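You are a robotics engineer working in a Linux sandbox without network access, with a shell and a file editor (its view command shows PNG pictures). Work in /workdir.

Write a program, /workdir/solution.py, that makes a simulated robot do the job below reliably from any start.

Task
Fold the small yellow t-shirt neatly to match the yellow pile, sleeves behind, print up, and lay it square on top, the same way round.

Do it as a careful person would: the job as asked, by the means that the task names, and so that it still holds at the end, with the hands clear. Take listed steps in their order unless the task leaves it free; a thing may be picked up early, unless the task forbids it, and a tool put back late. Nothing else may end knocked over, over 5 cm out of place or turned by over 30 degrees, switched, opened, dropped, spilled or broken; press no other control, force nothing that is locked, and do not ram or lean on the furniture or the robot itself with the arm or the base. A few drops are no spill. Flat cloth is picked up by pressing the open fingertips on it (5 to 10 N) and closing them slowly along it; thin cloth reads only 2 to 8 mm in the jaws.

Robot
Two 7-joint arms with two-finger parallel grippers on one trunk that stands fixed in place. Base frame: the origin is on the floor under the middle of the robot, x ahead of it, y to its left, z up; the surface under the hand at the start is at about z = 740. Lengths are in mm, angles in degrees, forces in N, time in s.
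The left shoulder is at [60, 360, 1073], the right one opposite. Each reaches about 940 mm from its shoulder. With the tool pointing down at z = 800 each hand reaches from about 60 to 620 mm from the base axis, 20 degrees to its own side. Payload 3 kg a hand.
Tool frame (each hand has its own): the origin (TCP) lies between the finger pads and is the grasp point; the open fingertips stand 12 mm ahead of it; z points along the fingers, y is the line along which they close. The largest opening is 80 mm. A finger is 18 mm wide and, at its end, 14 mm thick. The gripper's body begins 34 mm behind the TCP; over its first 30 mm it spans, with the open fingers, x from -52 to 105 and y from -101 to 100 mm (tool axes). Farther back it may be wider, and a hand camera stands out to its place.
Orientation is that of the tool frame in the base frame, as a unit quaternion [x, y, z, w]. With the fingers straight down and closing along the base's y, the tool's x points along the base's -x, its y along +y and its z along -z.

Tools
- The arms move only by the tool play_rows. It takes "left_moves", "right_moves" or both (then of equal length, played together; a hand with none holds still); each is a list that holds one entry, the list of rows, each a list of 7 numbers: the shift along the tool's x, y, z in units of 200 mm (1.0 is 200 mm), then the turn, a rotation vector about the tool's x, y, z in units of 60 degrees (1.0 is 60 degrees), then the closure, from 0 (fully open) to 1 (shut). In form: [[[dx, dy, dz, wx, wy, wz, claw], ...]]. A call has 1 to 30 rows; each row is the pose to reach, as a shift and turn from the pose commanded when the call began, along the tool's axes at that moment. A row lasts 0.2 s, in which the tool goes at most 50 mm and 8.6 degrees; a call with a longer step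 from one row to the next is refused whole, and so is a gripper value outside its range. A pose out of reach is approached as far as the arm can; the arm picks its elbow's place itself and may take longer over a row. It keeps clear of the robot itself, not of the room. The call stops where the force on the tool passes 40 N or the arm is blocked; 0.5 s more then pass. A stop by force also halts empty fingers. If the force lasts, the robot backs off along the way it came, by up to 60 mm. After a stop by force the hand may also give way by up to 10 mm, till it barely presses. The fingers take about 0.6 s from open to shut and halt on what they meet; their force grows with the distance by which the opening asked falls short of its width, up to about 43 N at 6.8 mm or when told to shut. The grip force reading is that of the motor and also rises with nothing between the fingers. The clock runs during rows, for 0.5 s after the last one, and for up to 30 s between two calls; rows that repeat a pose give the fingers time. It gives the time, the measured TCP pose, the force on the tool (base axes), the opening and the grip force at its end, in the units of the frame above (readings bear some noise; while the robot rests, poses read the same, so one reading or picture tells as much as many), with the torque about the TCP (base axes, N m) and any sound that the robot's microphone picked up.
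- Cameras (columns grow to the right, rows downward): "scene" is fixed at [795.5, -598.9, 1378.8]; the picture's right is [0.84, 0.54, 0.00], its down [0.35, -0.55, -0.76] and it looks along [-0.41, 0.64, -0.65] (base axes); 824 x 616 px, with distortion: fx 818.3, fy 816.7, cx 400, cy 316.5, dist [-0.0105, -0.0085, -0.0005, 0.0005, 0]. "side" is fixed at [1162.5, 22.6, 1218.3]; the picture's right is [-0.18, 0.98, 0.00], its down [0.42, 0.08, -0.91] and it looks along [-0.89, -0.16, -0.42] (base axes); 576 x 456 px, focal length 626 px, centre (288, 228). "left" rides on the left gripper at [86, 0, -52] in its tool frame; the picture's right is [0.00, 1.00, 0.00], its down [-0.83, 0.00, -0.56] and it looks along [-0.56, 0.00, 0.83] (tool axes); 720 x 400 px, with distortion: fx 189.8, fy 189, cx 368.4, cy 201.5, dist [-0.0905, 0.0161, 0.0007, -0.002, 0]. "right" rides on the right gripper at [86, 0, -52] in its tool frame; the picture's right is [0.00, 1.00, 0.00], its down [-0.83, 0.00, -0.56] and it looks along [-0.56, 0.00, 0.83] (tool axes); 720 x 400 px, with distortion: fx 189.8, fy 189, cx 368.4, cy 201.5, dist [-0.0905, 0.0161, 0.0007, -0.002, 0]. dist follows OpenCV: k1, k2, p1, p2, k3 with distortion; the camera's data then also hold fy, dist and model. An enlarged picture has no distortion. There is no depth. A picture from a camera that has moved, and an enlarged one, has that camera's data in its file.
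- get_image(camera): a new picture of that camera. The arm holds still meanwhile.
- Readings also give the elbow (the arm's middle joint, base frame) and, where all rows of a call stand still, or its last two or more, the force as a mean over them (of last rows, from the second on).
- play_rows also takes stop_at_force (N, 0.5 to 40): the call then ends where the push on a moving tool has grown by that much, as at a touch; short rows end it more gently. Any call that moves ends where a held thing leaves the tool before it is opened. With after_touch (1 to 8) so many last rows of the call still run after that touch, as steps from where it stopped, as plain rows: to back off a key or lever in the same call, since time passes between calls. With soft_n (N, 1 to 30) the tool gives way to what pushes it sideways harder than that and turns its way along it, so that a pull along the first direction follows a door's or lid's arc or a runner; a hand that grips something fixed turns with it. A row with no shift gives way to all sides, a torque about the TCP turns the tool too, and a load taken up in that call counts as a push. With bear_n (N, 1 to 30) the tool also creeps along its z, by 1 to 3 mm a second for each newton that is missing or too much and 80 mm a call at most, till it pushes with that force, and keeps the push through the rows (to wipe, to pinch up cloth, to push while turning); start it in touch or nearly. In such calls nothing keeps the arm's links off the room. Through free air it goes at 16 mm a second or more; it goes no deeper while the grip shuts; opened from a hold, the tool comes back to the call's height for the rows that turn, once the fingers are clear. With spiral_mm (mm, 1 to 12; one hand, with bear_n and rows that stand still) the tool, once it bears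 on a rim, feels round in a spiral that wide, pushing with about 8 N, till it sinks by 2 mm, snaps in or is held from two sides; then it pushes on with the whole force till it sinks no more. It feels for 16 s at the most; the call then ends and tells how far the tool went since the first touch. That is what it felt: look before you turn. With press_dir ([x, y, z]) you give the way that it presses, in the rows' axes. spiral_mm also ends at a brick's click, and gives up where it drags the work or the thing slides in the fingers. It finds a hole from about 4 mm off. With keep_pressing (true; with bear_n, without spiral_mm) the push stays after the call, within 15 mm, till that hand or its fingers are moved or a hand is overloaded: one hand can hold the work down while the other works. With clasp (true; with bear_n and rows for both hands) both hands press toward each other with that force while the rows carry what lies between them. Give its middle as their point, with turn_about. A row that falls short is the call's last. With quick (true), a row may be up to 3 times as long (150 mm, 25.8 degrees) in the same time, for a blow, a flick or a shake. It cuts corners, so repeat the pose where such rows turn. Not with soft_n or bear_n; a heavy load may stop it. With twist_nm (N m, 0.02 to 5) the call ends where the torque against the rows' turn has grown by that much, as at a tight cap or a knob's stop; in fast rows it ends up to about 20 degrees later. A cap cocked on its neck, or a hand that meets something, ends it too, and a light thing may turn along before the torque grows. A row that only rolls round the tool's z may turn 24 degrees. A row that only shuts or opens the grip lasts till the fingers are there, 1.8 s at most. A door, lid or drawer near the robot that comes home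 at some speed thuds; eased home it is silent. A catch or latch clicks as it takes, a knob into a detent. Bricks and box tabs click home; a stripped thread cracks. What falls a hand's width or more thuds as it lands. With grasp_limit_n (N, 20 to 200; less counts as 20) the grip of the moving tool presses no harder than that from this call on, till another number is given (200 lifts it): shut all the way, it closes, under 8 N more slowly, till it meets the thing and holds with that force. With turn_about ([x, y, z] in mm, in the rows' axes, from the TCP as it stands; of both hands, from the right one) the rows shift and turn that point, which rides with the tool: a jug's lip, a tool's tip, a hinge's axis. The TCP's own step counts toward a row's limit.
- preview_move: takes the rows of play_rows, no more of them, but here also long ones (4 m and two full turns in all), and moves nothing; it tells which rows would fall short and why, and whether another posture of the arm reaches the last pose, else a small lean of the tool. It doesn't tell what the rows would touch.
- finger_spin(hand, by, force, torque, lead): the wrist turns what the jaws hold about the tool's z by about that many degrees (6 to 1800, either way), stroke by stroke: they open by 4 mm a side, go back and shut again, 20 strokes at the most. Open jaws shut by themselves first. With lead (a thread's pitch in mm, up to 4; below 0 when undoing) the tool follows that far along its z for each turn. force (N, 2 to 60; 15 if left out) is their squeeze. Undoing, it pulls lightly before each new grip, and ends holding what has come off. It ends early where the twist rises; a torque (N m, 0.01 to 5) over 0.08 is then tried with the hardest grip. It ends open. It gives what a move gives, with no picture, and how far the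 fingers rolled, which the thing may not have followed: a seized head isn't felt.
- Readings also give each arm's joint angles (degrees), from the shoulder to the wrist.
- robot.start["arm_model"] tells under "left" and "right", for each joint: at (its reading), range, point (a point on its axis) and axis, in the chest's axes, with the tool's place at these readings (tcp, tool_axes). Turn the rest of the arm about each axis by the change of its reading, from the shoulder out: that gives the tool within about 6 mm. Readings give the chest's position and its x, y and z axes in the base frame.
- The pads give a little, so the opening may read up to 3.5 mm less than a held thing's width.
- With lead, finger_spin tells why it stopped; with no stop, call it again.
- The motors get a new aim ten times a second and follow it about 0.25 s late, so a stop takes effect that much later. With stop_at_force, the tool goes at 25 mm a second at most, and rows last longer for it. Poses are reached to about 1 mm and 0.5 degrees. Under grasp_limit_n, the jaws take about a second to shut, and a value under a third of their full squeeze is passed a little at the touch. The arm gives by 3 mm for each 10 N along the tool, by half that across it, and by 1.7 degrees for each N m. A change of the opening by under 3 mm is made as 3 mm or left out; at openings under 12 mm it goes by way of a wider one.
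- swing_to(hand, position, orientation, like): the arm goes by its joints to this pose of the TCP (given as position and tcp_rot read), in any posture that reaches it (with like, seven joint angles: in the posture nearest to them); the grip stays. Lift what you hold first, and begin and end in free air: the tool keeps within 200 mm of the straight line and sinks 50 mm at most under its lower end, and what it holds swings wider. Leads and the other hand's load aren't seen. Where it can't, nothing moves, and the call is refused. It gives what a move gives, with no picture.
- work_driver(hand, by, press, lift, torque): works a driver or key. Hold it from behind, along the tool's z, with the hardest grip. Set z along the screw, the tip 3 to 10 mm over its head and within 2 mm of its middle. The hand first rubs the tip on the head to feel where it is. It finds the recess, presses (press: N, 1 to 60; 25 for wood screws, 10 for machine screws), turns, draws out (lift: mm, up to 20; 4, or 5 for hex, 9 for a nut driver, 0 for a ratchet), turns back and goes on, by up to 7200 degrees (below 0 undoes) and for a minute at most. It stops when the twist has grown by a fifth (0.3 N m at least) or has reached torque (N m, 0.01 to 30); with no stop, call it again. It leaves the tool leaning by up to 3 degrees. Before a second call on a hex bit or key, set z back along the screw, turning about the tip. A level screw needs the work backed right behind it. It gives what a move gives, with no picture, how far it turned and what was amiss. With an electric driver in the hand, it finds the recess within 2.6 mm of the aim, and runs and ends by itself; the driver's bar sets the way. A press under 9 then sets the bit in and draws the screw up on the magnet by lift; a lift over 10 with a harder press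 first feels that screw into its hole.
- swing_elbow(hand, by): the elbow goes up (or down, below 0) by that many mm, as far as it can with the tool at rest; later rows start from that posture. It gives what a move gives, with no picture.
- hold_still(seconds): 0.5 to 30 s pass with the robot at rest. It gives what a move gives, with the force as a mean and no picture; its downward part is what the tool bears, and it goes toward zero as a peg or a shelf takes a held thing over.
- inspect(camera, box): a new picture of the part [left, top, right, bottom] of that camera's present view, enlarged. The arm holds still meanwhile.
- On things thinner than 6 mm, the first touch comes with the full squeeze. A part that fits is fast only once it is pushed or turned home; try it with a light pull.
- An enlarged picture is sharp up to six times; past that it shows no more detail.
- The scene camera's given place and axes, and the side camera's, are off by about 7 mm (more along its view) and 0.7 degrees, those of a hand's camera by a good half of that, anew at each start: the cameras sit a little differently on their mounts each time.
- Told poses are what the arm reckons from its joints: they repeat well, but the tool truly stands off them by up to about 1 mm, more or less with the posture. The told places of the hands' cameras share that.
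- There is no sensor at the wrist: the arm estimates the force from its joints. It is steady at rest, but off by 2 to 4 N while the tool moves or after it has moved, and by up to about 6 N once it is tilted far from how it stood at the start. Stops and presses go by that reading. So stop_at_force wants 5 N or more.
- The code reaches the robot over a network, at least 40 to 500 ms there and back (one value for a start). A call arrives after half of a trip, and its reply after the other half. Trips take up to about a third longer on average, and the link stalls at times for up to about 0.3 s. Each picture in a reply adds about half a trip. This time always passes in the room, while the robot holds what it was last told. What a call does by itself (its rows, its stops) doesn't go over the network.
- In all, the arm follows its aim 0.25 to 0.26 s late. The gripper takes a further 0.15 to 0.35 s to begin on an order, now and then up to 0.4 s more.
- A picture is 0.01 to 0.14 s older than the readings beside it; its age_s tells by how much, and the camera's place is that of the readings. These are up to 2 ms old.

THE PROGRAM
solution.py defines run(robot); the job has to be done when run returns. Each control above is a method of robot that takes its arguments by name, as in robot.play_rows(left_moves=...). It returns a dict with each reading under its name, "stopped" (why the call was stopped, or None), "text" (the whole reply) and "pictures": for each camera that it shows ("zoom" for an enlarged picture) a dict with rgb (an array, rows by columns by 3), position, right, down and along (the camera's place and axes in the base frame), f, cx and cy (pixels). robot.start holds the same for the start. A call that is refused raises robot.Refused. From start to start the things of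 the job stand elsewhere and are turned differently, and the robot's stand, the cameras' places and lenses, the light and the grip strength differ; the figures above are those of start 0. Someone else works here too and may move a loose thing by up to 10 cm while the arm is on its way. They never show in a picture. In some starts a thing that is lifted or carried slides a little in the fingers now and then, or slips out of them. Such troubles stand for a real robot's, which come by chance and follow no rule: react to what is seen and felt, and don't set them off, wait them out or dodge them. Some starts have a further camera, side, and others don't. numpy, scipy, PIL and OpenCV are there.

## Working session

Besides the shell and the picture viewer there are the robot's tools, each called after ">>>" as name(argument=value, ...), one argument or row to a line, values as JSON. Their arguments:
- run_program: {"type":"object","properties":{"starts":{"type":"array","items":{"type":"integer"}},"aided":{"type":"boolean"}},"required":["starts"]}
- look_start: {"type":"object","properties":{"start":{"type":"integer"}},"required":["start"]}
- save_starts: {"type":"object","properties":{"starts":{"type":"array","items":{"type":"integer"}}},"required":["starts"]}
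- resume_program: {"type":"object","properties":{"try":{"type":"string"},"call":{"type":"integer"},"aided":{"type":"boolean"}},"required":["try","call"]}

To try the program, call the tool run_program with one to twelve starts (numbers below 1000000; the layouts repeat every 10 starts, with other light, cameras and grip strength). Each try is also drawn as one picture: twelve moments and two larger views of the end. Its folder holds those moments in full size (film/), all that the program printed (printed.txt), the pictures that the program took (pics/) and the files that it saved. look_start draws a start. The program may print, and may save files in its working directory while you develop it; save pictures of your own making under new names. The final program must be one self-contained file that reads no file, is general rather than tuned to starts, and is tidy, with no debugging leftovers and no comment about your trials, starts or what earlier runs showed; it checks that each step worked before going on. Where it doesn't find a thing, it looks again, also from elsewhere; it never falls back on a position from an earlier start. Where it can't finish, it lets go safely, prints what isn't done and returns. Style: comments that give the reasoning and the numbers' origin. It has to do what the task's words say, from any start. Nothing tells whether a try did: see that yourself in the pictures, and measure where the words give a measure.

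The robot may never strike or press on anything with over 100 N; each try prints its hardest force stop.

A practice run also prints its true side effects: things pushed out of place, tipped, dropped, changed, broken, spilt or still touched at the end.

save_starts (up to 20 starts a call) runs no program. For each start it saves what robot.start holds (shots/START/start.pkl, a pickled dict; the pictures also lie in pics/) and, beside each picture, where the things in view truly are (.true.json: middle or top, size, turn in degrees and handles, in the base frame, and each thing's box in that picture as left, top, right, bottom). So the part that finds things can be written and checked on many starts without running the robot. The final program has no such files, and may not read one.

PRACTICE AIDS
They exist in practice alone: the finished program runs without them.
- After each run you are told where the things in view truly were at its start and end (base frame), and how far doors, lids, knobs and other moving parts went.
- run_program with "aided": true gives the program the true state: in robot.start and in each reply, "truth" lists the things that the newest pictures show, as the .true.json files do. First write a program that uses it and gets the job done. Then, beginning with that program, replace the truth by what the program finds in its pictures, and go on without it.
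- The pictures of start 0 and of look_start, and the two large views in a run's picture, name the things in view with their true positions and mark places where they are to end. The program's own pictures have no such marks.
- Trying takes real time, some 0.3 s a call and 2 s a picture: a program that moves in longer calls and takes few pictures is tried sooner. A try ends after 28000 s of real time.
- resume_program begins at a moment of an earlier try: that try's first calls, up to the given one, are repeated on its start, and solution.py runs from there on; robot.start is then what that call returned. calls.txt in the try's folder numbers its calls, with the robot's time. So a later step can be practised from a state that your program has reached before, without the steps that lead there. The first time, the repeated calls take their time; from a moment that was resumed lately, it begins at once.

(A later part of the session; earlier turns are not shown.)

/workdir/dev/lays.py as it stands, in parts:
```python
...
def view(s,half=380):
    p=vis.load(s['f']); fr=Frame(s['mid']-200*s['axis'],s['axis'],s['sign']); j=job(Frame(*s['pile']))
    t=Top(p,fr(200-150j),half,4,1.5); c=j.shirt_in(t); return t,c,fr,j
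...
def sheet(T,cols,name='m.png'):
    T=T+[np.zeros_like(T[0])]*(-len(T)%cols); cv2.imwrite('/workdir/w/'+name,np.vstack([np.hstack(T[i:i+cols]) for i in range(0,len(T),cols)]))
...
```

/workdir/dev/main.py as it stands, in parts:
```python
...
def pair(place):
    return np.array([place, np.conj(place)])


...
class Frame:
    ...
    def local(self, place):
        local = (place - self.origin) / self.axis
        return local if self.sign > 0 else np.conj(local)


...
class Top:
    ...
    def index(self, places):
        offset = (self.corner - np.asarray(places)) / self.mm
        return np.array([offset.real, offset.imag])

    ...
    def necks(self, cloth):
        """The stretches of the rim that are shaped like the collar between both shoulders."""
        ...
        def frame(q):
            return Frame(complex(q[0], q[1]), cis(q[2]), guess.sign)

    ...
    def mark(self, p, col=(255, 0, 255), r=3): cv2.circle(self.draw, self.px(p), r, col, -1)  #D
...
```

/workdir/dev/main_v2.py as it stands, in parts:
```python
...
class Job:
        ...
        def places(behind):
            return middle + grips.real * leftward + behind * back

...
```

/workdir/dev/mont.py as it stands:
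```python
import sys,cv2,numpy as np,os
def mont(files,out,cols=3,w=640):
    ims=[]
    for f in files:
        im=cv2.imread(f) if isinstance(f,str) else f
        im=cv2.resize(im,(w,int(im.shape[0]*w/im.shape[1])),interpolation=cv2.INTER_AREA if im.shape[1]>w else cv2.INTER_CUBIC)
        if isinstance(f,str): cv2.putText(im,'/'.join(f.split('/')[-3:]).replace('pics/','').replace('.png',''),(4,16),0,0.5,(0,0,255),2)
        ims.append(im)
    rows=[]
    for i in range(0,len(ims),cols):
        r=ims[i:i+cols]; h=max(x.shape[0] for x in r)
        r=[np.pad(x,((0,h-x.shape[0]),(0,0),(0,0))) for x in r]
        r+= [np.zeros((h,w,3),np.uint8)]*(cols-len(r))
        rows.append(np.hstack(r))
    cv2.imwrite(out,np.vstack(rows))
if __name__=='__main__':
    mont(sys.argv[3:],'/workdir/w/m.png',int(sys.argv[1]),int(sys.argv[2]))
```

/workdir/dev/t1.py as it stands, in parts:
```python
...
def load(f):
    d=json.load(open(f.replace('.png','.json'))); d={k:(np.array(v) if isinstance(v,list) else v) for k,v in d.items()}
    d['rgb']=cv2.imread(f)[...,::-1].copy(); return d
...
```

```bash
cd /workdir; sed -n 1130,1493p dev/main.py
```

```text
        """
        off, flip, pitch = np.meshgrid(np.linspace(-slack, slack, 9), 180 * np.arange(-2, 4), np.arange(-18, 36))
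        yaws = deg(closing) - 90 + flip + off
        leans = -pitch * cis(yaws)
        cost = (6 * np.maximum(overstretch(hand, place, 13, leans), 0) + np.abs(leans - lean) + np.abs(off)
                + 0.15 * np.abs(yaws - self.arms.yaw(hand)) + 9 * np.abs(allowed_yaw(hand, place, yaws) - yaws)
                + np.abs(allowed_yaw(hand, place, yaws + turn) - yaws - turn) + 2 * spin(hand, place, leans)
                + 60 * self.room.pile_cost(place, yaws, leans))
        return place, yaws.flat[cost.argmin()], leans.flat[cost.argmin()]

    def pair_cost(self, hand, places, closing=None):
        return self.room.pair_cost(places[::SIDE[hand]], closing)

    def pinch_pair(self, hand, places, closing, slack=0):
        """Pinch two places, the first of them with this hand."""
        left, right = places[::SIDE[hand]]
        self.arms.pinch({h: self.stance(h, place, closing, slack, deg(1j / (left - right)), -8 * SIDE[h] * unit(left - right))
                         for h, place in zip(HANDS, (left, right))}, 48)

    def follow(self, plan, stops, span=np.inf):
        """Lift the shirt, lead the hands through stops in the plan's frame and let go.

        They keep within `span`, the length of the cloth between them.
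        """
        log('lay', plan.mark[0][0], plan.cost, plan.hand, plan.frame(200), deg(plan.frame.axis), plan.frame.sign, 'start v', plan.stops[0].places[0].imag, 'end', plan.stops[-1].places[0].imag, 'span', span)  #D
        room, frame, order, way = self.room, plan.frame, slice(None, None, SIDE[plan.hand]), []
        for stop in stops + leaving(stops[-1]):
            middle, half = frame(stop.places.mean()), frame.way(stop.places[0] - stop.places.mean())
            line = middle + np.linspace(1, -1, 13) * unit(half) * min(abs(half), span / 2 + 4)
            to_pile, ends = room.map.read(room.to_pile, line), [0, -1]
            # The pile slides easily: the fingers and the taut cloth between them have to pass above it.
            least = np.interp(min(*to_pile + 25, *to_pile[ends]), [35, 50], [room.pile_height + 30, 0])
            heights = np.maximum(stop.heights, least)
            # Leaning by 20 degrees, a low hand's body comes lower than the pile's top.
            share = np.interp(to_pile[ends] + 2 * np.maximum(heights - 40, 0), [100, 130], [0.4, 1])
            way.append(stop._replace(places=line[ends][order], heights=heights[order], lean=(share * frame.way(stop.lean))[order]))
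        held, first = np.array([self.arms.place(hand) for hand in HANDS]), way[0]
        spread = first.places - first.places.mean()
        over = held.mean() + 0.3 * (self.shirt - held.mean()) + spread * unit(3 * unit((held[0] - held[1]) / spread[0]) + 1)
        self.room.last_plan, self.let_go_at = plan.mark, way[-1].places
        self.arms.carry([Stop(over, 0.6 * first.heights, speed=45)] + way, loose=1)

    def grips_at(self, top, cloth, corners):
        """Places 20 in from these corners of the cloth."""
        spots = top.places[cloth]
        return self.room.off_pile(np.array([end + 20 * tip(spots, -np.abs(spots - end))[1] for end in corners]))

    # -- opening the shirt out

    def take_heap(self):
        """Take a little cloth from the top of the heap, which stands about 100 high."""
        top = self.look(self.shirt, 220, 420, 60)
        cloth = self.shirt_in(top)
        place = top.places.flat[top.outside(cloth).argmin()]
        top.mark(place); save('heap', top.draw)  #D
        hand = min(HANDS, key=lambda h: abs(place - SHOULDER[h]))
        _, yaw, lean = self.stance(hand, place, 1j * unit(place - SHOULDER[hand]))
        ways = self.arms.approach({OTHER[hand]: parked(OTHER[hand]), hand: to(place, 150, yaw, lean, 56)})
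        ways[hand] += [to(height=70), to(gap=0), to(height=95)]
        self.arms.move((48, 48, 25), **ways)
        if self.arms.has_cloth(hand):
            self.arms.holding.add(hand)

    def take_from_pile(self):
        pile = self.room.pile
        hand = min(HANDS, key=lambda h: abs(pile.origin - SHOULDER[h]))
        outward = unit(pile.origin - SHOULDER[hand])
        self.arms.pinch({hand: (pile(-40), deg(outward), 0)}, 60, self.room.pile_height)
        self.shirt = pile.origin

    def take_corner(self, top, cloth):
        """Take a corner that sticks out and can be pinched; not one that was just held to no avail."""
        spots = top.places[cloth][::5]
        merit = np.abs(spots - spots.mean()) / 25 - sum(6 / (1 + wall(np.abs(spots - z) - 110, 20)) for z in self.let_go_at)
        hand, cost = min(((hand, self.room.pinch_cost(hand, spots) - merit) for hand in HANDS), key=lambda o: o[1].min())
        end, inward = tip(spots, -cost)
        log('corner', hand, end); top.mark(end, (0, 255, 255), 5); save('corner', top.draw)  #D
        self.take_tip(hand, end, inward)

    def take_tip(self, hand, end, inward):
        place = complex(self.room.off_pile(end + 18 * inward))
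        if self.room.pinch_cost(hand, place) > 3 * FEASIBLE:
            raise Mishap('no hand can pinch the shirt where it lies')
        self.arms.pinch({hand: self.stance(hand, place, inward, 60)}, 52)

    def trail(self, hand):
        """Let the shirt hang from one hand, trail it onto the table and give a view of its tail."""
        arms, other = self.arms, OTHER[hand]
        end, way = self.room.plan_trail(hand, self.shirt)
        # The hand travels 100 farther than it sinks, which draws out a tail that has landed in a bunch.
        start, target = end - 535 * way, end - 335 * way
        # Jaws that close along the way leave the cloth free to lie down on either face.
        yaw = min(deg(way) + np.arange(-270, 271, 180), key=lambda y: abs(y - deg(end - SHOULDER[hand])))
        over = within_reach(hand, arms.place(hand) + 0.6 * (self.shirt - arms.place(hand)))
        if other in arms.holding:
            arms.release(other)
        arms.move(**arms.approach({other: parked(other)}), **{
            hand: [to(), to(arms.place(hand) + 0.3 * (over - arms.place(hand)), max(arms.height(hand), 200)),
                   to(over, 560, (yaw + arms.yaw(hand)) / 2, 0)]})
        arms.move((48, 48, 44), **{hand: [to(start, 525, yaw), to(end - 70 * way, 90), to(end)],
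                                   other: [to(), viewing(other, target - 100 * way, 480), viewing(other, target - 50 * way, 480)]})
        return self.snap(other, target, 260)

    def take_ends(self):
        """Hand the shirt on from tail to tail, until the hands hold its longest stretch."""
        arms, room = self.arms, self.room
        for turn in range(5):
            hand = min(arms.holding, key=lambda h: abs(arms.place(h) - SHOULDER[h]))
            top = self.trail(hand)
            spots, held = top.places[self.shirt_in(top)], arms.place(hand)
            hindrance = np.minimum(*[room.pinch_cost(h, spots) for h in HANDS])
            end, inward = tip(spots, np.abs(spots - held) - 8 * np.maximum(hindrance - 2 * FEASIBLE, 0))
            length, self.shirt = abs(end - held), (end + held) / 2
            log('TAIL', turn, length); top.mark(end); top.text('%.0f' % length); save('tail', top.draw)  #D
            costs = {h: room.pinch_cost(h, end + 22 * inward) + (h == hand) for h in HANDS}
            # From a sleeve to the far hem corner is 500; the grip and the rise to the hand use up
            # about 50 of that.  Less is put up with in the end, as collar and hem can take turns for ever.
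            if (length > (400 if turn < 2 else 330) and costs[OTHER[hand]] < 2 * FEASIBLE
                    and clash_cost((held, end)[::SIDE[hand]], (90, 15)[::SIDE[hand]]) < FEASIBLE):
                self.take_tip(OTHER[hand], end, inward)
                return length
            arms.release(hand)
            self.take_tip(min(HANDS, key=costs.get), end, inward)
        raise Mishap("the shirt doesn't hang free")

    def lay_by_ends(self, length):
        plan = self.room.plan_ends(length)
        self.follow(plan, plan.stops)
        self.shirt, self.laid_by, self.hemward, self.setbacks = plan.frame(200 - 135j), 'ends', plan.frame.way(-1j), 0
        self.unseen_print = [True, False]

    def ends_shown(self, top, cloth):
        """The neck and the hem, where they show.

        A true neck's flaw is under 3.5, or up to 5 if the print is under it.  Many an edge looks
        like a hem, so that must lie where the neck or the last lay says it does.
        """
        bands, spots = top.bands(cloth), top.places[cloth]
        necks = [neck._replace(flaw=neck.flaw - 1.5 * any(abs(band.origin - neck.frame(BAND)) < 22 for band in bands))
                 for neck in top.necks(cloth)]
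        necks = sorted((neck for neck in necks if neck.flaw < 3.5), key=lambda neck: neck.flaw)[:1]
        hems = [hem for hem in top.hems(cloth) if hem.flaw < 8.5 and (
            dot(hem.frame.axis, self.hemward) > 0.4 or any(abs(hem.frame.origin - neck.frame.origin) < 50 for neck in necks))]
        if self.laid_by == 'neck':
            # Here the far end is the hem, even where a corner is tucked under.
            ends = np.array([spots[dot(spots, self.hemward * cis(turn)).argmax()] for turn in (42, -42)])
            axis = -1j * unit(ends[0] - ends[1])
            if 200 < abs(ends[0] - ends[1]) < 350 and dot(axis, self.hemward) > 0.85:
                hems = [Edge(ends, Frame(ends.mean() - HEM_CORNER.real * axis, axis), 5)]
        return [('neck', neck) for neck in necks] + [('hem', hem) for hem in hems]

    def flatten(self, top, cloth):
        """Hang the shirt by its shoulders or its hem and lay it down; False if neither can be taken.

        The far end comes to lie flat.  The held end does too, unless the shirt is turned over.
        """
        options = []
        for end, edge in self.ends_shown(top, cloth):
            places = self.grips_at(top, cloth, edge.places)
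            faces = [True] if top.print_up(edge.frame, cloth) else self.unseen_print if end == 'hem' else [False]
            for hand, print_up in product(HANDS, faces):
                cost = self.pair_cost(hand, places)
                log('  end', end, np.round(places), 'flaw', edge.flaw, 'cost', cost, hand, 'print up', print_up)  #D
                for turn_over in (False, True) if end == 'neck' else (not print_up,):
                    if cost < 3 * FEASIBLE:
                        plan = self.room.plan_flat(end, hand, turn_over, print_up != turn_over)
                        merit = cost + plan.cost + turn_over / 2 + edge.flaw / 10 + (end == self.laid_by) + 2 * (end == 'neck')
                        options += [(merit, end, hand, places, edge, plan, print_up != turn_over)] * (plan.cost < 4 * FEASIBLE)
        if not options:
            return False
        _, end, hand, places, edge, plan, print_up = min(options, key=lambda option: option[0])
        [top.mark(z, (255, 255, 255), 5) for z in places]; top.text('%.1f %s%s' % (edge.flaw, 'UP' if top.print_up(edge.frame, cloth) else 'DOWN', ' turn' * (plan.frame.sign < 0)), 2); save(end, top.draw)  #D
        self.pinch_pair(hand, places, edge.frame.axis, 30)
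        self.follow(plan, plan.stops, abs(places[0] - places[1]))
        self.shirt, self.laid_by, self.hemward = plan.frame(200 - 170j), end, plan.frame.way(1j if end == 'hem' else -1j)
        self.unseen_print = [print_up and end == 'neck']
        return True

    # -- folding

    def drape(self, creases, errors=0):
        """Take the shirt by the best of these creases and drape it; gives the strip's frame, with v
        toward that crease, or None if none is within reach.  `errors` tell how far out the crease lies.
        """
        options = []
        for crease, hand in ((crease, hand) for crease in creases for hand in HANDS):
            cost = self.pair_cost(hand, crease.places, crease.frame.way(1j))
            if cost < 2 * FEASIBLE:
                plan = self.room.plan_drape(hand, -crease.frame.sign)
                log('  page', hand, crease.frame.sign, crease.flaw, cost, plan.cost)  #D
                options += [(cost + plan.cost + 8 * crease.flaw, crease, plan)] * (plan.cost < 3 * FEASIBLE)
        if not options:
            return None
        _, crease, plan = min(options, key=lambda option: option[0])
        self.pinch_pair(plan.hand, crease.places, crease.frame.way(1j))
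        # Most of this crease's error is made up for by the next, so that the width comes out right.
        self.follow(plan, draping(2 * CREASES.imag + 0.3 * errors), abs(crease.places[0] - crease.places[1]))
        strip = Frame(plan.frame(-2j * crease_at(WAIST)), plan.frame.axis, crease.frame.sign)
        self.shirt = strip(200)
        return strip

    def measure_strip(self, planned):
        """The strip's frame (by its print), its two edges at some u, its print's slant and its flaw."""
        top = self.look(planned(200), 250, 430, 10)
        cloth = self.shirt_in(top)
        spots, bands = top.places[cloth], top.bands(cloth)
        if not bands:
            save('strip', top.draw)  #D
            raise Mishap('the print is not up')
        local, us = planned.local(spots), np.arange(60, 340, 20)
        axis = unit(planned.way(1 + 1j * np.polyfit(us, [edges(local, u).mean() for u in us], 1)[0]))
        frame = Frame(bands[0].origin - BAND * axis, axis, planned.sign)
        local, us = frame.local(spots), np.array([35, 80, 130, WAIST, 290, 365])
        sides = us[:, None] + 1j * np.array([edges(local, u) for u in us])
        slant = planned.sign * deg((bands[0].axis / axis) ** 2) / 2
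        excess, ends = np.diff(sides.imag)[:, 0] - 2 * crease_at(us), np.percentile(local.real, [0.1, 99.9])
        flaws = excess.max() / 24, -excess[:4].min() / 18, abs(sides.imag[:3].mean()) / 16, abs(slant) / 9, (ends[1] - 402) / 40
        log('STRIP', planned.local(frame.origin), deg(axis / planned.axis), 'slant', slant, 'ends', ends, 'sides', sides.imag.T.round().tolist(), 'excess', excess.round(), 'flaws', np.array(flaws)); top.poly(frame(mirrored([-13 + 79j, 402 + 73j]))); top.text(str(excess.round())); save('strip', top.draw)  #D
        return frame, sides, slant, max(flaws)

    def perfect_strip(self, planned):
        """While the strip is faulty, keep its better crease and make the other anew."""
        frame, sides, slant, flaw = self.measure_strip(planned)
        for lenience in (1, 1.2):
            if flaw < lenience:
                break
            distances = np.abs(sides.imag)
            better = np.abs(distances - crease_at(sides.real)).mean(0).argmin()
            turned = Frame(frame.origin, frame.axis, frame.sign * (1 if better else -1))
            errors = np.interp(CREASES.real, sides.real[:, 0], distances[:, better]) - CREASES.imag
            log('REDO', better, errors)  #D
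            planned = self.drape([Edge(turned(CREASES + 1j * (errors - 6)), turned, 0)], errors)
            if not planned:
                break
            frame, sides, slant, flaw = self.measure_strip(planned)
        if flaw > 1.5:
            raise Mishap("the sides don't fold evenly")
        return frame, sides, slant

    def stack(self, frame, sides, slant):
        """Take the strip across its middle and trail it onto the pile, hem half under."""
        arms, pile, floor = self.arms, self.room.pile, self.room.pile_height
        # Along the lettering, so that a sheared strip hangs square; 18 in from its edges.
        across = sides[3].imag + [18, -18]
        held = frame(WAIST + 1j * across.mean() + 1j * (across - across.mean()) * cis(slant))[::int(frame.sign)]
        leftward, middle = unit(held[0] - held[1]), held.mean()
        apart = np.array([1, -1]) * abs(held[0] - middle)
        log('waist cost', float(self.room.waist_cost(held)))  #D
        if self.room.waist_cost(held) > 4 * FEASIBLE:
            raise Mishap("the hands can't take the strip")
        arms.pinch({hand: (place, deg(leftward / 1j) - 90 * SIDE[hand], lean)
                    for hand, place, lean in zip(HANDS, held, self.room.waist_leans(held))}, 50, 2, fresh=True)
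        final = -1j * pile.axis

        def stop(u, height, gap=0, speed=22):
            return Stop(pile(u) + apart * final, floor + height, 0, gap, speed)

        turned = middle + apart * leftward * (final / leftward) ** 0.25
        self.pile_covered = True
        arms.carry([Stop(held, 110, speed=35), Stop(turned, floor + 255, speed=35), stop(-125, 262, speed=35)], APART + 6, loose=2)
        self.film()  #D
        arms.carry([stop(-132, 241), stop(-112, 209), stop(0, 103), stop(86, 38), stop(86, 32), stop(86, 32, 45),
                    stop(106, 32, 45), stop(106, 150, 45, 40)], APART + 6)
        self.shirt = pile.origin

    def film(self):  #D
        for cam in ('scene', 'side'):  #D
            if cam in self.robot.start.get('pictures', {}): save(cam, self.robot.get_image(camera=cam)['pictures'][cam]['rgb'])  #D

    def check_stack(self):
        """How far the shirt on the pile is from neat; 1 is as much as may pass."""
        pile = self.room.pile
        top = self.look(pile.origin, 190, 420, self.room.pile_height + 15)
        cloth = top.cloth()
        if cloth is None or not top.bands(cloth):
            return np.inf
        local, band = pile.local(top.places[cloth]), top.bands(cloth)[0]
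        ends, sides = np.percentile(local.real, [0.1, 99.9]), np.percentile(local.imag, [0.1, 99.9])
        rims = np.array([edges(local, u) for u in np.arange(-70, 71, 20)])
        flaws = (np.abs(ends - np.array([-1, 1]) * PILE_LENGTH / 2).max() / 20, np.abs(np.abs(sides) - PILE_WIDTH / 2).max() / 20,
                 abs(np.ptp(ends) - PILE_LENGTH) / 18, abs(np.ptp(sides) - PILE_WIDTH) / 20,
                 np.abs(sides - np.median(rims, axis=0)).max() / 14, abs(pile.local(band.origin).imag - sides.mean()) / 18,
                 abs(deg((band.axis / pile.axis) ** 2)) / 2 / 9)
        log('END', ends, sides, 'size', np.ptp(ends).round(), np.ptp(sides).round(), 'band', np.round(pile.local(band.origin)), 'flaws', np.array(flaws), 'top', self.arms.truth and self.arms.truth['top_z']); top.poly(pile(FOLDED)); top.text('%.0fx%.0f %.1f' % (np.ptp(ends), np.ptp(sides), max(flaws))); save('end', top.draw); self.film()  #D
        return max(flaws)

    # -- the whole

    def attempt(self, number):
        arms = self.arms
        if not arms.holding:
            self.survey((0, 120j, -120j, -100)[number % 4])
            if number == 0:
                self.take_heap()
        while arms.reading['t'] < TIME_LIMIT:
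            if arms.holding:
                self.lay_by_ends(self.take_ends())
            top = self.look(self.shirt, 320, 520)
            try:
                cloth = self.shirt_in(top)
            except Lost:
                if not self.pile_covered or abs(self.shirt - self.room.pile.origin) > 250:
                    raise
                self.take_from_pile()
                continue
            # The longer it takes, the less exacting is the choice.
            lenience = 1 + arms.reading['t'] / 2000
            creases = [crease for crease in top.creases(cloth, self.to_pile(top)) if crease.flaw < lenience]
            if creases: save('crease', top.draw)  #D
            planned = self.setbacks < 7 and self.drape(creases)
            if planned:
                strip = self.perfect_strip(planned)
                self.room.put_pile(self.find_pile(self.room.pile.origin, self.room.pile_height))
                self.stack(*strip)
                if self.check_stack() < 1:
                    return True
                self.take_from_pile()
                continue
            self.setbacks += 1
            if self.setbacks > 5 or not self.flatten(top, cloth):
                self.take_corner(top, cloth)
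        return False

    def let_go(self):
        """Put the shirt back where it last lay, and take the hands away."""
        arms = self.arms
        for hand in sorted(arms.holding, key=lambda h: -abs(self.shirt - SHOULDER[h])):
            with suppress(Mishap):
                if len(arms.holding) == 1 and arms.height(hand) > 120:
                    arms.move(**arms.approach({OTHER[hand]: parked(OTHER[hand])}))
                    arms.move(**{hand: [to(within_reach(hand, self.shirt)), to(height=110)]})
            with suppress(Mishap):
                arms.release(hand)
        # One arm may be in the other's way, so each has two turns, the higher one first.
        for hand in 2 * sorted(HANDS, key=arms.height, reverse=True):
            with suppress(Mishap):
                arms.move(**arms.approach({hand: parked(hand)}))

    def recover(self, again):
        """After a mishap a hand that still holds the shirt goes on with it, unless that has just failed."""
        self.arms.take_stock()
        self.setbacks += 1
        if self.room:
            self.room.avoid_last_plan()
        if again:
            self.let_go()
            self.arms.take_stock()


def run(robot):
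    job, done, failed_at = Job(robot), False, -np.inf
    for number in range(30):
        try:
            done = job.attempt(number)
        except SystemExit: return  #D
        except Mishap as mishap:
            print('Starting over:', mishap)
            log('MISHAP', mishap)  #D
            job.recover(job.arms.reading['t'] < failed_at + 20)
            failed_at = job.arms.reading['t']
        if done or job.arms.reading['t'] > TIME_LIMIT:
            break
    job.recover(True)
    print('The shirt lies folded on the pile.' if done else 'Not done: the shirt is not folded and on the pile.')
```

```bash
cd /workdir; cat dev/lays.py | head -80; cat dev/mock.py | head -150; ls runs | tail -30
```

```text
import sys,os,glob,pickle,ast,re; sys.path.insert(0,'/workdir/dev'); os.chdir('/workdir/w')
import numpy as np, cv2, vis, main as M
from main import *
class R: pass
def job(pile):
    j=M.Job.__new__(M.Job); j.room=R(); j.room.pile=pile; j.room.pile_height=42; j.room.last_plan=None; return j
def collect(runs):
  S=[]
  for d in sorted(sum([glob.glob(f'/workdir/runs/{r}_*') for r in runs],[])):
    L=open(d+'/log.txt').read().split('\n')
    calls=[l.split() for l in open(d+'/calls.txt')]; ins=[float(c[1]) for c in calls if len(c)>3 and c[3]=='inspect']
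    Z=sorted(glob.glob(d+'/pics/*zoom.png')); t=0; lay=None; pile=None; bad=False; tail=None; held=0
    for i,l in enumerate(L):
        m=re.match(r'  t=([\d.]+)',l)
        if m:
            t=float(m[1])
            for q in re.finditer(r'[LR] \[ *(-?\d+)\. +(-?\d+)\. +(\d+)\.\] y\S+ w([\d.]+)',l):
                if float(q[4])<20: held=complex(float(q[1]),float(q[2]))
        if l.startswith('pile'): w=l.split(); pile=(complex(w[1]),cis(float(w[2]))) if float(w[3])<9 else pile
        if l.startswith('MISHAP'): lay=None
        if l.startswith('lay '):
            w=l.split()
            try: lay=dict(kind=w[1],hand=w[3],mid=complex(w[4]),axis=cis(float(w[5])),sign=int(float(w[6])),start=float(w[9]),end=float(w[11]))
            except Exception: lay=None
        if l.startswith('TAIL') and tail is not None:
            tail['length']=float(l.split()[2]); S.append(tail); tail=None
        if l.startswith('   truth'):
            T=ast.literal_eval(l[9:]); k=int(np.argmin([abs(x-t-.3) for x in ins]))
            if k>=len(Z): continue
            base=dict(f=Z[k],name=d.split('start')[1]+'-%d'%t,pile=pile,truth=np.array([complex(*q[:2]) for q in T['own_corners']+[T['neck']]]),z=np.array([q[2] for q in T['own_corners']+[T['neck']]])-740)
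            if lay: S.append({**lay,**base}); lay=None; tail=None
            else: tail={**base,'kind':'tail','held':held}
  return S
def view(s,half=380):
    p=vis.load(s['f']); fr=Frame(s['mid']-200*s['axis'],s['axis'],s['sign']); j=job(Frame(*s['pile']))
    t=Top(p,fr(200-150j),half,4,1.5); c=j.shirt_in(t); return t,c,fr,j
def canon(t,fr,size=260,draw=None):
    u,v=np.meshgrid(np.linspace(-100,500,size),np.linspace(80,-520,size)); idx=t.index(fr(u+1j*v)).astype(np.float32)
    return cv2.remap(t.draw,idx[1],idx[0],cv2.INTER_AREA)[...,::-1].copy()
def sheet(T,cols,name='m.png'):
    T=T+[np.zeros_like(T[0])]*(-len(T)%cols); cv2.imwrite('/workdir/w/'+name,np.vstack([np.hstack(T[i:i+cols]) for i in range(0,len(T),cols)]))
if __name__=='__main__':
    S=collect(sys.argv[1:]); pickle.dump(S,open('/workdir/w/lays.pkl','wb'))
    from collections import Counter; print(Counter(s['kind'] for s in S))
"""Kinematic dry run: real survey pictures, drawn shirts."""
import sys, os, time; sys.path.insert(0,'/workdir/dev')
S=int(sys.argv[1]); FACE=int(sys.argv[2]); CASE=int(sys.argv[3])
os.makedirs(f'/workdir/w/mock{S}',exist_ok=True); os.chdir(f'/workdir/w/mock{S}'); os.system('rm -f *.jpg')
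import numpy as np, cv2, pickle, vis
import main as M
from main import cis, deg, unit
from scipy.spatial.transform import Rotation as Rot
D=f'/workdir/runs/014_start{110+S%10}/pics/'; import glob; SV=sorted(f for f in glob.glob(D+'00[1-9]_*t.png'))[:4]; K=[0]
class Robot:
    class Refused(Exception): pass
    def __init__(s):
        s.start=pickle.load(open(f'/workdir/shots/{S%10}/start.pkl','rb')); s.r={k:v for k,v in s.start.items() if k!='pictures'}; s.start=dict(s.r)
        s.polys=[]; s.real=True; s.tr=[]
    def play_rows(s,quick=False,**kw):
        r=dict(s.r); P={}
        for k,(rows,) in kw.items():
            h=k[:-6]; R=Rot.from_quat(r[h+'_tcp_rot']); p=np.array(r[h+'_position']); rows=np.array(rows); assert len(rows)<=30
            a=np.vstack([np.zeros(7),rows]); assert np.linalg.norm(np.diff(a[:,:3],axis=0),axis=1).max()*200<=50.01*(3 if quick else 1),(h,np.linalg.norm(np.diff(a[:,:3],axis=0),axis=1)*200)
            W=Rot.from_rotvec(a[:,3:6]*60,degrees=True); assert np.degrees((W[:-1].inv()*W[1:]).magnitude()).max()<8.6
            P[h]=(p+R.apply(rows[:,:3]*200),(R*W[1:]).as_matrix()[:,:,2])
            r[h+'_position']=list(P[h][0][-1]); r[h+'_tcp_rot']=list((R*W[-1]).as_quat()); r[h+'_width']=max(5,80*(1-rows[-1,6])); r[h+'_wrist_force']=[0,0,7]
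        for h in M.HANDS:
            if h not in P: P[h]=(np.tile(r[h+'_position'],(len(rows),1)),np.tile(Rot.from_quat(r[h+'_tcp_rot']).as_matrix()[:,2],(len(rows),1)))
        Z={}
        for h,(p,z) in P.items():
            lean=unit(z[:,0]+1j*z[:,1])*np.degrees(np.arccos(np.clip(-z[:,2],-1,1))); o=M.overstretch(h,p[:,0]+1j*p[:,1],p[:,2]-740,lean)
            if o.max()>10: M.log('   !!REACH',h,o.max(),p[o.argmax()])
            f=p-207*z; Z[h]=f[:,0]+1j*f[:,1]
        for h in M.HANDS: w=P[h][0][-1]-207*P[h][1][-1]; e=(complex(*w[:2])+M.SHOULDER[h])/2; r[h+'_elbow']=[e.real,e.imag,1380]
        r['t']+=.2*len(rows)+.7; s.r=r; return r
    def swing_elbow(s,hand,by): return s.r
    def swing_to(s,hand,position,orientation,like):
        r=dict(s.r); r[hand+'_position']=position; r[hand+'_tcp_rot']=orientation; r['t']+=3.5; s.r=r; return r
    def get_image(s,camera): K[0]+=1; return dict(pictures={camera:vis.load(SV[(K[0]-1)%4])})
    def inspect(s,camera,box):
        if s.real: return dict(pictures=dict(zoom=vis.load(D+s.real_name)))
        R=Rot.from_quat(s.r[camera+'_tcp_rot']).as_matrix(); A=R@M.CAMERA_AXES.T
        p=dict(position=np.array(s.r[camera+'_position'])+R@M.CAMERA_AT,right=A[:,0],down=A[:,1],along=A[:,2],f=300,cx=500,cy=400)
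        im=np.full((800,1000,3),(125,138,142),np.uint8)
        for k_,(P,col) in enumerate(s.polys+PILE): cv2.fillPoly(im,[vis.project(p,np.column_stack([P.real,P.imag,np.full(len(P),744 if k_<len(s.polys) else 772)])).round().astype(np.int32)],col)
        p['rgb']=im; return dict(pictures=dict(zoom=p))
rb=Robot(); Y=(200,175,50); RED=(220,90,50); BANDP=M.mirrored([108+50j,136+50j]); DRAW=[]
def wrap(cls,name,pre=None,post=None):
    f=getattr(cls,name)
    def g(self,*a,**k):
        if pre: pre(self,*a,**k)
        t=time.time(); r=f(self,*a,**k)
        if post: post(self,r,*a,**k)
        if time.time()-t>.4 and cls is M.Room: M.log('   cpu',name,time.time()-t)
        return r
    setattr(cls,name,g)
def real(name):
    def f(self,*a,**k): rb.real=True; rb.real_name=name
    return f
PILE=[]
def fake(self,*a,**k):
    rb.real=False
    if self.room: PILE[:]=[(self.room.pile(M.FOLDED),Y)]
import glob; ZN,ZH=[os.path.basename(f) for f in sorted(glob.glob(D+'*zoom.png'))[:2]]; wrap(M.Job,'find_pile',real(ZN),fake); wrap(M.Job,'take_heap',real(ZH),fake)
n=[0]
def trail(self,r,hand,start):
    end,way=r; n[0]+=1; L=240 if n[0]<2 else 435; rb.polys=[(end-way*np.array([0,L/2+70j,L,L/2-70j]),Y)]; DRAW.append((rb.polys[0][0],(255,255,255)))
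wrap(M.Room,'plan_trail',None,trail)
st={}
def follow(self,plan,*more): st['plan']=plan
wrap(M.Job,'follow',follow)
def diag(self,r,length):
    st.pop('face',0); F=st['plan'].frame; a,b=M.SLEEVE_TIP,np.conj(M.HEM_CORNER); z=(M.along_outline(M.FLAT,5)-(a+b)/2)/unit(b-a)*.95
    # the collar half is at negative imag; CASE mirrors along the line
    case=CASE*(-1)**st.setdefault('k',0); st['k']+=1
    f=lambda q:F(200+case*q.real+1j*q.imag)
    if CASE==0:
        z=(M.along_outline(M.FLAT,5)-90)*-1j; rb.polys=[(F(200+z[z.imag<0]),Y)]; DRAW.append((rb.polys[0][0],(0,0,255))); return
    rb.polys=[(f(z[z.imag<0]),Y),(f(np.conj(z[z.imag>0])),Y)]+[(f((BANDP-(a+b)/2)/unit(b-a)*.95),RED)]*FACE; DRAW.append((rb.polys[0][0],(0,0,255)))
wrap(M.Job,'lay_by_ends',None,diag)
def flat(self,r,*a):
    if not r: return
    P=st['plan']; end=self.laid_by; g=M.GRIPS[end].real; h=lambda z:P.frame(200+1j*(z-g if end=='hem' else g-z))
    st["face"]=st.get("face",FACE)!=(P.frame.sign<0); S=M.FLAT if end=='hem' else np.maximum(M.FLAT.real,45)+1j*M.FLAT.imag
    rb.polys=[(h(S),Y)]+[(h(BANDP),RED)]*st['face']; DRAW.append((rb.polys[0][0],(0,255,0) if end=='hem' else (255,0,0)))
wrap(M.Job,'flatten',None,flat)
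def page(self,F,*a):
    if not F: return
    rb.polys=[(F(M.mirrored([-10+86j,402+78j])),Y),(F(BANDP),RED)]; DRAW.append((rb.polys[0][0],(0,255,255)))
wrap(M.Job,'drape',None,page); wrap(M.Room,'plan_lay')
M.Job.check_stack=lambda self:0
if __name__!='__main__': raise SystemExit
J=[]; wrap(M.Job,'let_go',lambda self: J.append(self))
t=time.time(); M.run(rb); print(S,'cpu %.1f robot %.0f'%(time.time()-t,rb.r['t']))
m=J[0].room.map
for P,c in DRAW: m.poly(P,c)
cv2.imwrite('/workdir/w/plan_%d_%d_%d.png'%(S,FACE,CASE),cv2.resize(m.draw[100:275,60:260,::-1],None,fx=2,fy=2)); cv2.imwrite('plan.png',cv2.resize(m.draw[80:290,30:300,::-1],None,fx=2,fy=2))
017_start176
017_start177
017_start178
017_start179
017_start181
017_start187
018_start183
018_start186
018_start190
018_start191
018_start192
018_start193
018_start194
018_start195
018_start196
018_start197
018_start198
018_start199
019_start200
019_start201
019_start202
019_start203
019_start204
019_start205
019_start206
019_start207
019_start208
019_start209
019_start213
019_start216
```

```bash
cd /workdir; grep -h '^STRIP' runs/01[789]_*/log.txt | awk '{print $2,$3}' | tr '\n' ';'; echo; grep -H 'waist cost' runs/01[789]_*/log.txt | sed 's/runs.//; s/.log.txt//' | tr '\n' ';'; echo; cat dev/sum.sh
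```

```text
(11.33+21.1j) -4.26;(-2.08+11.12j) -7.32;(-2.58+6.73j) -3.08;(-1.24+20.17j) 4.67;(-17.97+5.67j) 4.99;(-14.04+0.69j) 4.53;(-11.95-4.96j) -3.29;(-13.05+18.2j) -3.99;(2.92+5j) 3.93;(-14.89-2.43j) -3.94;(-5.34+8.3j) -4.82;(-17.2+6.96j) 0.72;(-2.45+2.24j) -2.06;(-20.67+4.03j) 3.62;(-13.93+4.25j) 0.79;(-7.32-9.1j) -4.16;(-11.46+8.23j) 0.68;(0.74-3.94j) -4.15;(-18.23-1.52j) 3.96;(-21.87-4.94j) 4.21;(-3.99-11.47j) 3.32;(-15.07+1.26j) 3.79;(3.12-5.8j) -3.67;(-6.76-6.35j) -4.12;
017_start171:waist cost 0.39;017_start172:waist cost 4.99;017_start174:waist cost 5.11;017_start177:waist cost 0.38;017_start181:waist cost 0.8;018_start190:waist cost 0.28;018_start194:waist cost 3.51;018_start195:waist cost 0.3;018_start197:waist cost 0.43;018_start198:waist cost 4.48;018_start199:waist cost 0.36;019_start200:waist cost 0.78;019_start205:waist cost 3.04;019_start206:waist cost 12.14;019_start207:waist cost 1.71;019_start207:waist cost 0.59;019_start208:waist cost 1.03;019_start209:waist cost 0.49;019_start209:waist cost 0.53;
# usage: sum.sh RUN
for d in runs/$1_start*; do echo "== $d"; awk '/^  t=/{t=$1; sub(/t=/,"",t); t=int(t)} /^(lay|MISHAP|REDO|EMPTY|WEDGED|corner)/{printf "%s %s %s; ", t,($1=="lay"?$2:$1),($1=="lay"?$3:($1=="MISHAP"?$3" "$5:""))} /^TAIL/{printf "T%d ",$3} /^STRIP/{sub(/.*excess/,""); printf "STRIP %s; ",$0} /^END/{printf "%s; ",$0}' $d/log.txt; echo; done
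```

```bash
cd /workdir; cat > /tmp/n.py <<'E'
import sys; sys.path.insert(0,'/workdir/dev')
from lays import *
S=pickle.load(open('/workdir/w/lays.pkl','rb')); T=[]
for s in S:
    if s['kind']!='ends': continue
    try: t,c,fr,j=view(s)
    except Exception as e: continue
    N=sorted(t.necks(c),key=lambda n:n.flaw)
    N=[n for n in N if abs(n.frame.origin-s['truth'][4])<35 and n.flaw<4.5]
    if not N: continue
    n=N[0]; loc=n.frame.local(t.places[c]); ext=np.percentile(loc.real,99.9)
    for z,col in zip(s['truth'],[(255,0,0)]*2+[(0,0,255)]*2+[(0,255,0)]): t.mark(z,col,5)
    for z in n.frame(pair(90+195j)): t.mark(z,(255,0,255),4)
    for z in n.frame(pair(40+115j)): t.mark(z,(255,255,255),4)
    size=230; v,u=np.meshgrid(np.linspace(-300,300,size),np.linspace(-80,450,int(size*530/600))); idx=t.index(n.frame(u+1j*v)).astype(np.float32)
    im=cv2.remap(t.draw,idx[1],idx[0],cv2.INTER_AREA)[...,::-1].copy(); cv2.putText(im,'%s %.0f %.1f'%(s['name'],ext,n.flaw),(3,14),0,.45,(255,255,255),1); T.append((ext,im))
T.sort(key=lambda x:x[0]); print(len(T),[int(x[0]) for x in T]); sheet([x[1] for x in T][:42],7)
E
python3 /tmp/n.py
```

```text
73 [265, 278, 288, 298, 301, 303, 312, 317, 326, 337, 344, 348, 349, 353, 355, 359, 365, 365, 370, 370, 373, 375, 376, 376, 377, 378, 379, 379, 379, 379, 379, 380, 382, 384, 385, 385, 387, 388, 388, 388, 388, 388, 390, 391, 393, 393, 394, 396, 396, 398, 398, 399, 400, 402, 403, 403, 403, 403, 404, 404, 405, 407, 407, 409, 410, 410, 412, 412, 413, 419, 423, 423, 423]
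```

View /workdir/w/m.png

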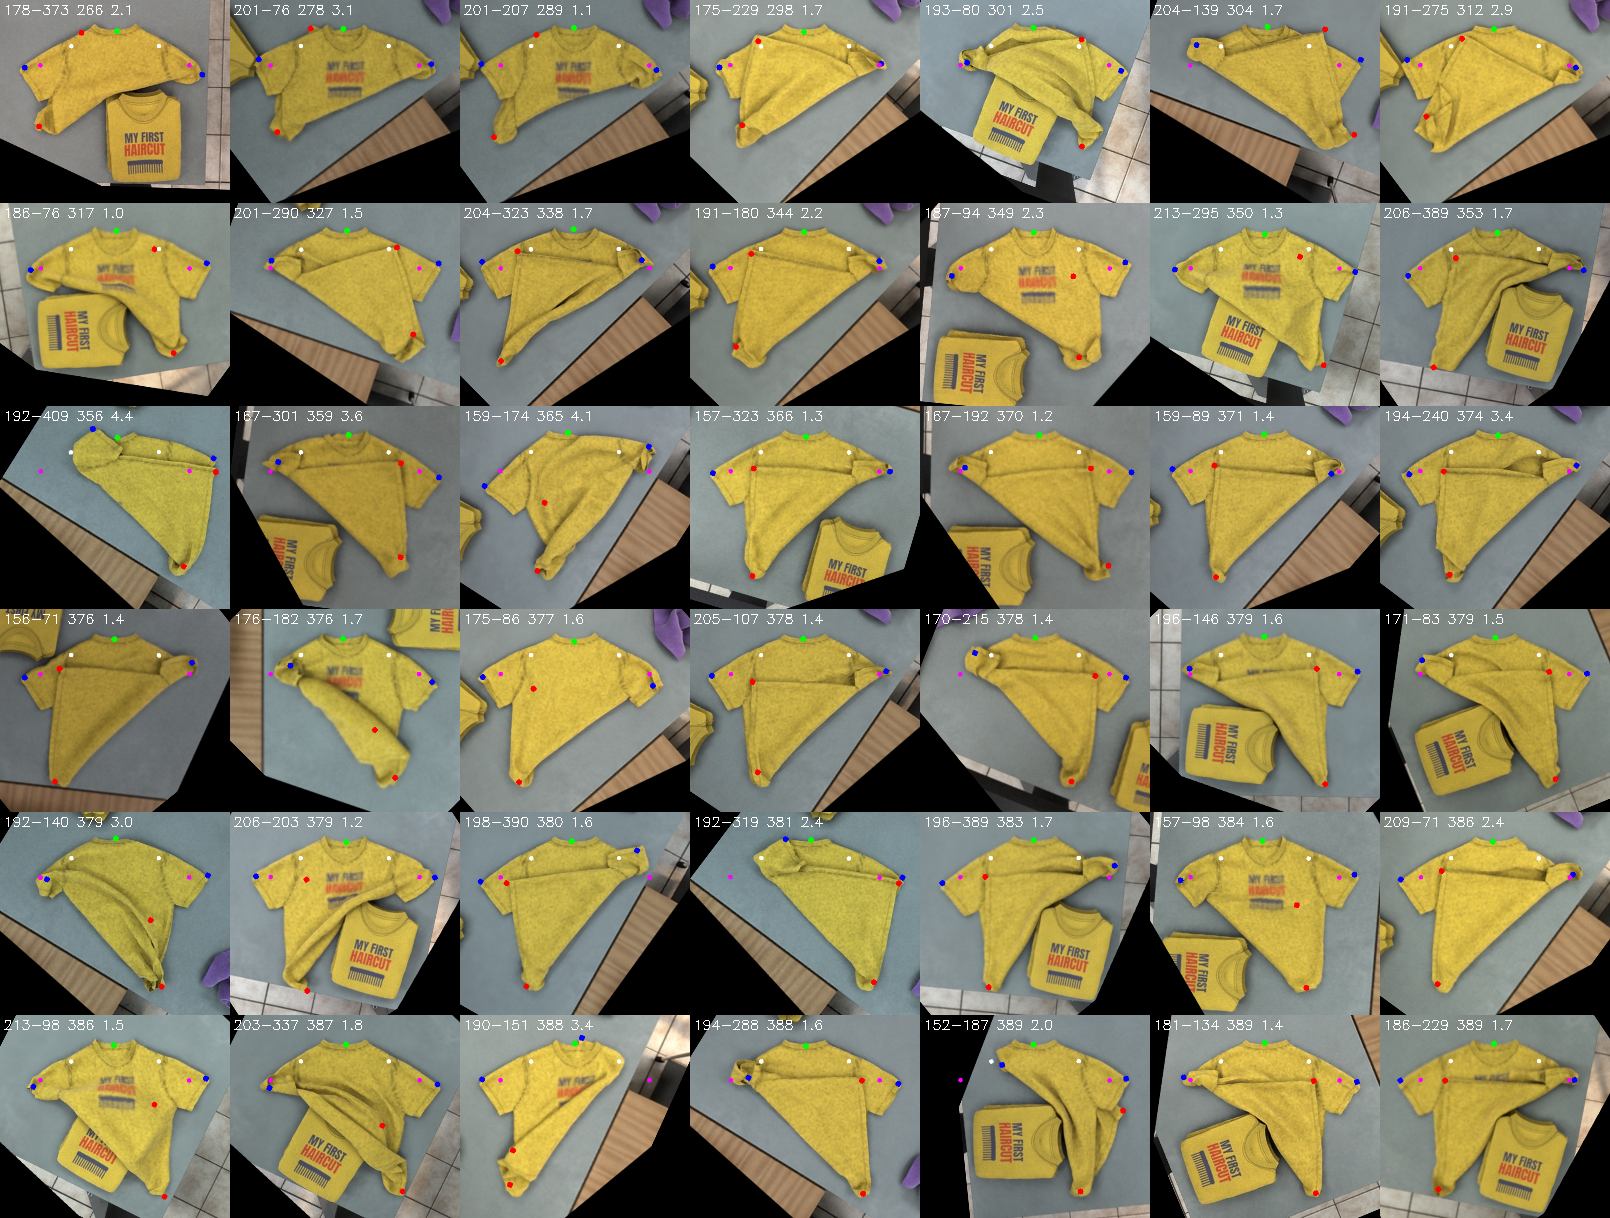

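```bash
cd /workdir; python3 dev/mont.py 6 270 $(ls runs/01[89]_*/v*_end.jpg); ls runs/01[89]_*/v*_end.jpg | tr '\n' ' '; echo; grep -H -B12 '^END' runs/01[89]_*/log.txt | grep -E 'END' | sed 's/runs.//; s/.log.txt//' | cut -c1-200;  grep -H '^STRIP' runs/01[89]_*/log.txt | sed 's/runs.//; s/.log.txt//; s/STRIP.*excess//' | cut -c1-100
```

```text
runs/018_start195/v13_end.jpg runs/018_start197/v15_end.jpg runs/018_start198/v15_end.jpg runs/018_start199/v14_end.jpg runs/019_start200/v14_end.jpg runs/019_start205/v14_end.jpg runs/019_start207/v12_end.jpg runs/019_start208/v14_end.jpg runs/019_start209/v13_end.jpg 
018_start195:END [-100.4  113.4] [-92.8 112. ] size 214.0 205.0 band (24+19j) flaws [0.5 1.  0.5 1.1 0.6 0.5 0.4] top 821.0
018_start197:END [-97.8 121. ] [-103.1   98.8] size 219.0 202.0 band (36-3j) flaws [0.7 0.6 0.2 0.9 0.4 0.  0.5] top 817.0
018_start198:END [-115.   101.7] [-99. 119.] size 217.0 218.0 band (17+6j) flaws [0.5 1.4 0.3 1.7 0.8 0.3 0.1] top 815.0
018_start199:END [-104.2  112.8] [-83.2 103.2] size 217.0 186.0 band (30+7j) flaws [0.3 0.6 0.3 0.2 0.6 0.1 0.3] top 821.0
019_start200:END [-113.7  101.2] [-99.5  91.6] size 215.0 191.0 band (14-8j) flaws [0.5 0.4 0.4 0.4 0.4 0.2 0.3] top 817.0
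019_start205:END [-111.9  107.2] [-92.9  86.5] size 219.0 179.0 band (18-2j) flaws [0.2 0.3 0.2 0.2 0.6 0.1 0.2] top 819.0
019_start207:END [-111.7  115.1] [-90.3 120.8] size 227.0 211.0 band (16+4j) flaws [0.2 1.5 0.3 1.4 0.6 0.6 0.3] top 819.0
019_start208:END [-112.5  109.9] [-103.7   84.2] size 222.0 188.0 band (15+3j) flaws [0.1 0.6 0.  0.2 0.5 0.7 0.4] top 823.0
019_start209:END [-112.1  107.3] [-98.2 106.5] size 219.0 205.0 band (24+3j) flaws [0.2 0.8 0.1 1.1 0.6 0.1 0.1] top 820.0
018_start190: [-14.  -9.  -4.   4.   5.  -7.] flaws [0.3 0.8 0.3 0.8 1.1]
018_start190: [-2. -4. -7.  2. 14. 20.] flaws [1.1 0.4 0.6 0.5 1. ]
018_start194: [-3. -2. -6. -1.  5.  5.] flaws [0.3 0.3 1.  0.4 0.6]
018_start194: [-5. -7. -9. -3.  4. 10.] flaws [0.6 0.5 0.8 0.3 0.7]
018_start195: [ 1.  4.  5.  9. 15. 19.] flaws [ 1.  -0.1  0.2  0.1  0.6]
018_start195: [11. 11. 13. 15. 17. 21.] flaws [ 1.2 -0.6  0.7  0.   0.6]
018_start197: [3. 8. 2. 4. 7. 9.] flaws [ 0.5 -0.1  0.1  0.1  0.6]
018_start198: [-3. -1.  1.  5. -1.  3.] flaws [0.3 0.2 0.  0.3 0.5]
018_start199: [-17. -14. -12.  -8.  -3.  -1.] flaws [-0.1  1.   0.5  0.4  0.5]
019_start200: [ 5.  9. 15. 19. 20. 17.] flaws [ 0.8 -0.3  0.5  0.2  0.5]
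019_start205: [-7. -2. -4. -2.  5.  8.] flaws [0.3 0.4 0.5 0.1 0.5]
019_start206: [ 7.  9.  7. 11. 11. 14.] flaws [ 0.6 -0.4  0.7  0.   0.6]
019_start207: [ -4.  -4. -10.  -6.  -6.  -8.] flaws [-0.2  0.5  0.4  0.3  0.5]
019_start207: [-8. -2. -0.  2.  7. -5.] flaws [0.3 0.5 0.4 0.3 0.4]
019_start208: [ 1.  6.  8. 11. 15. 11.] flaws [ 0.6 -0.   0.4  0.1  0.7]
019_start209: [-2.  3.  7. 10. 12. 13.] flaws [0.5 0.1 0.1 0.1 0.5]
019_start209: [-4.  1. -0. -1.  9. 10.] flaws [0.4 0.2 0.4 0.4 0.7]
```

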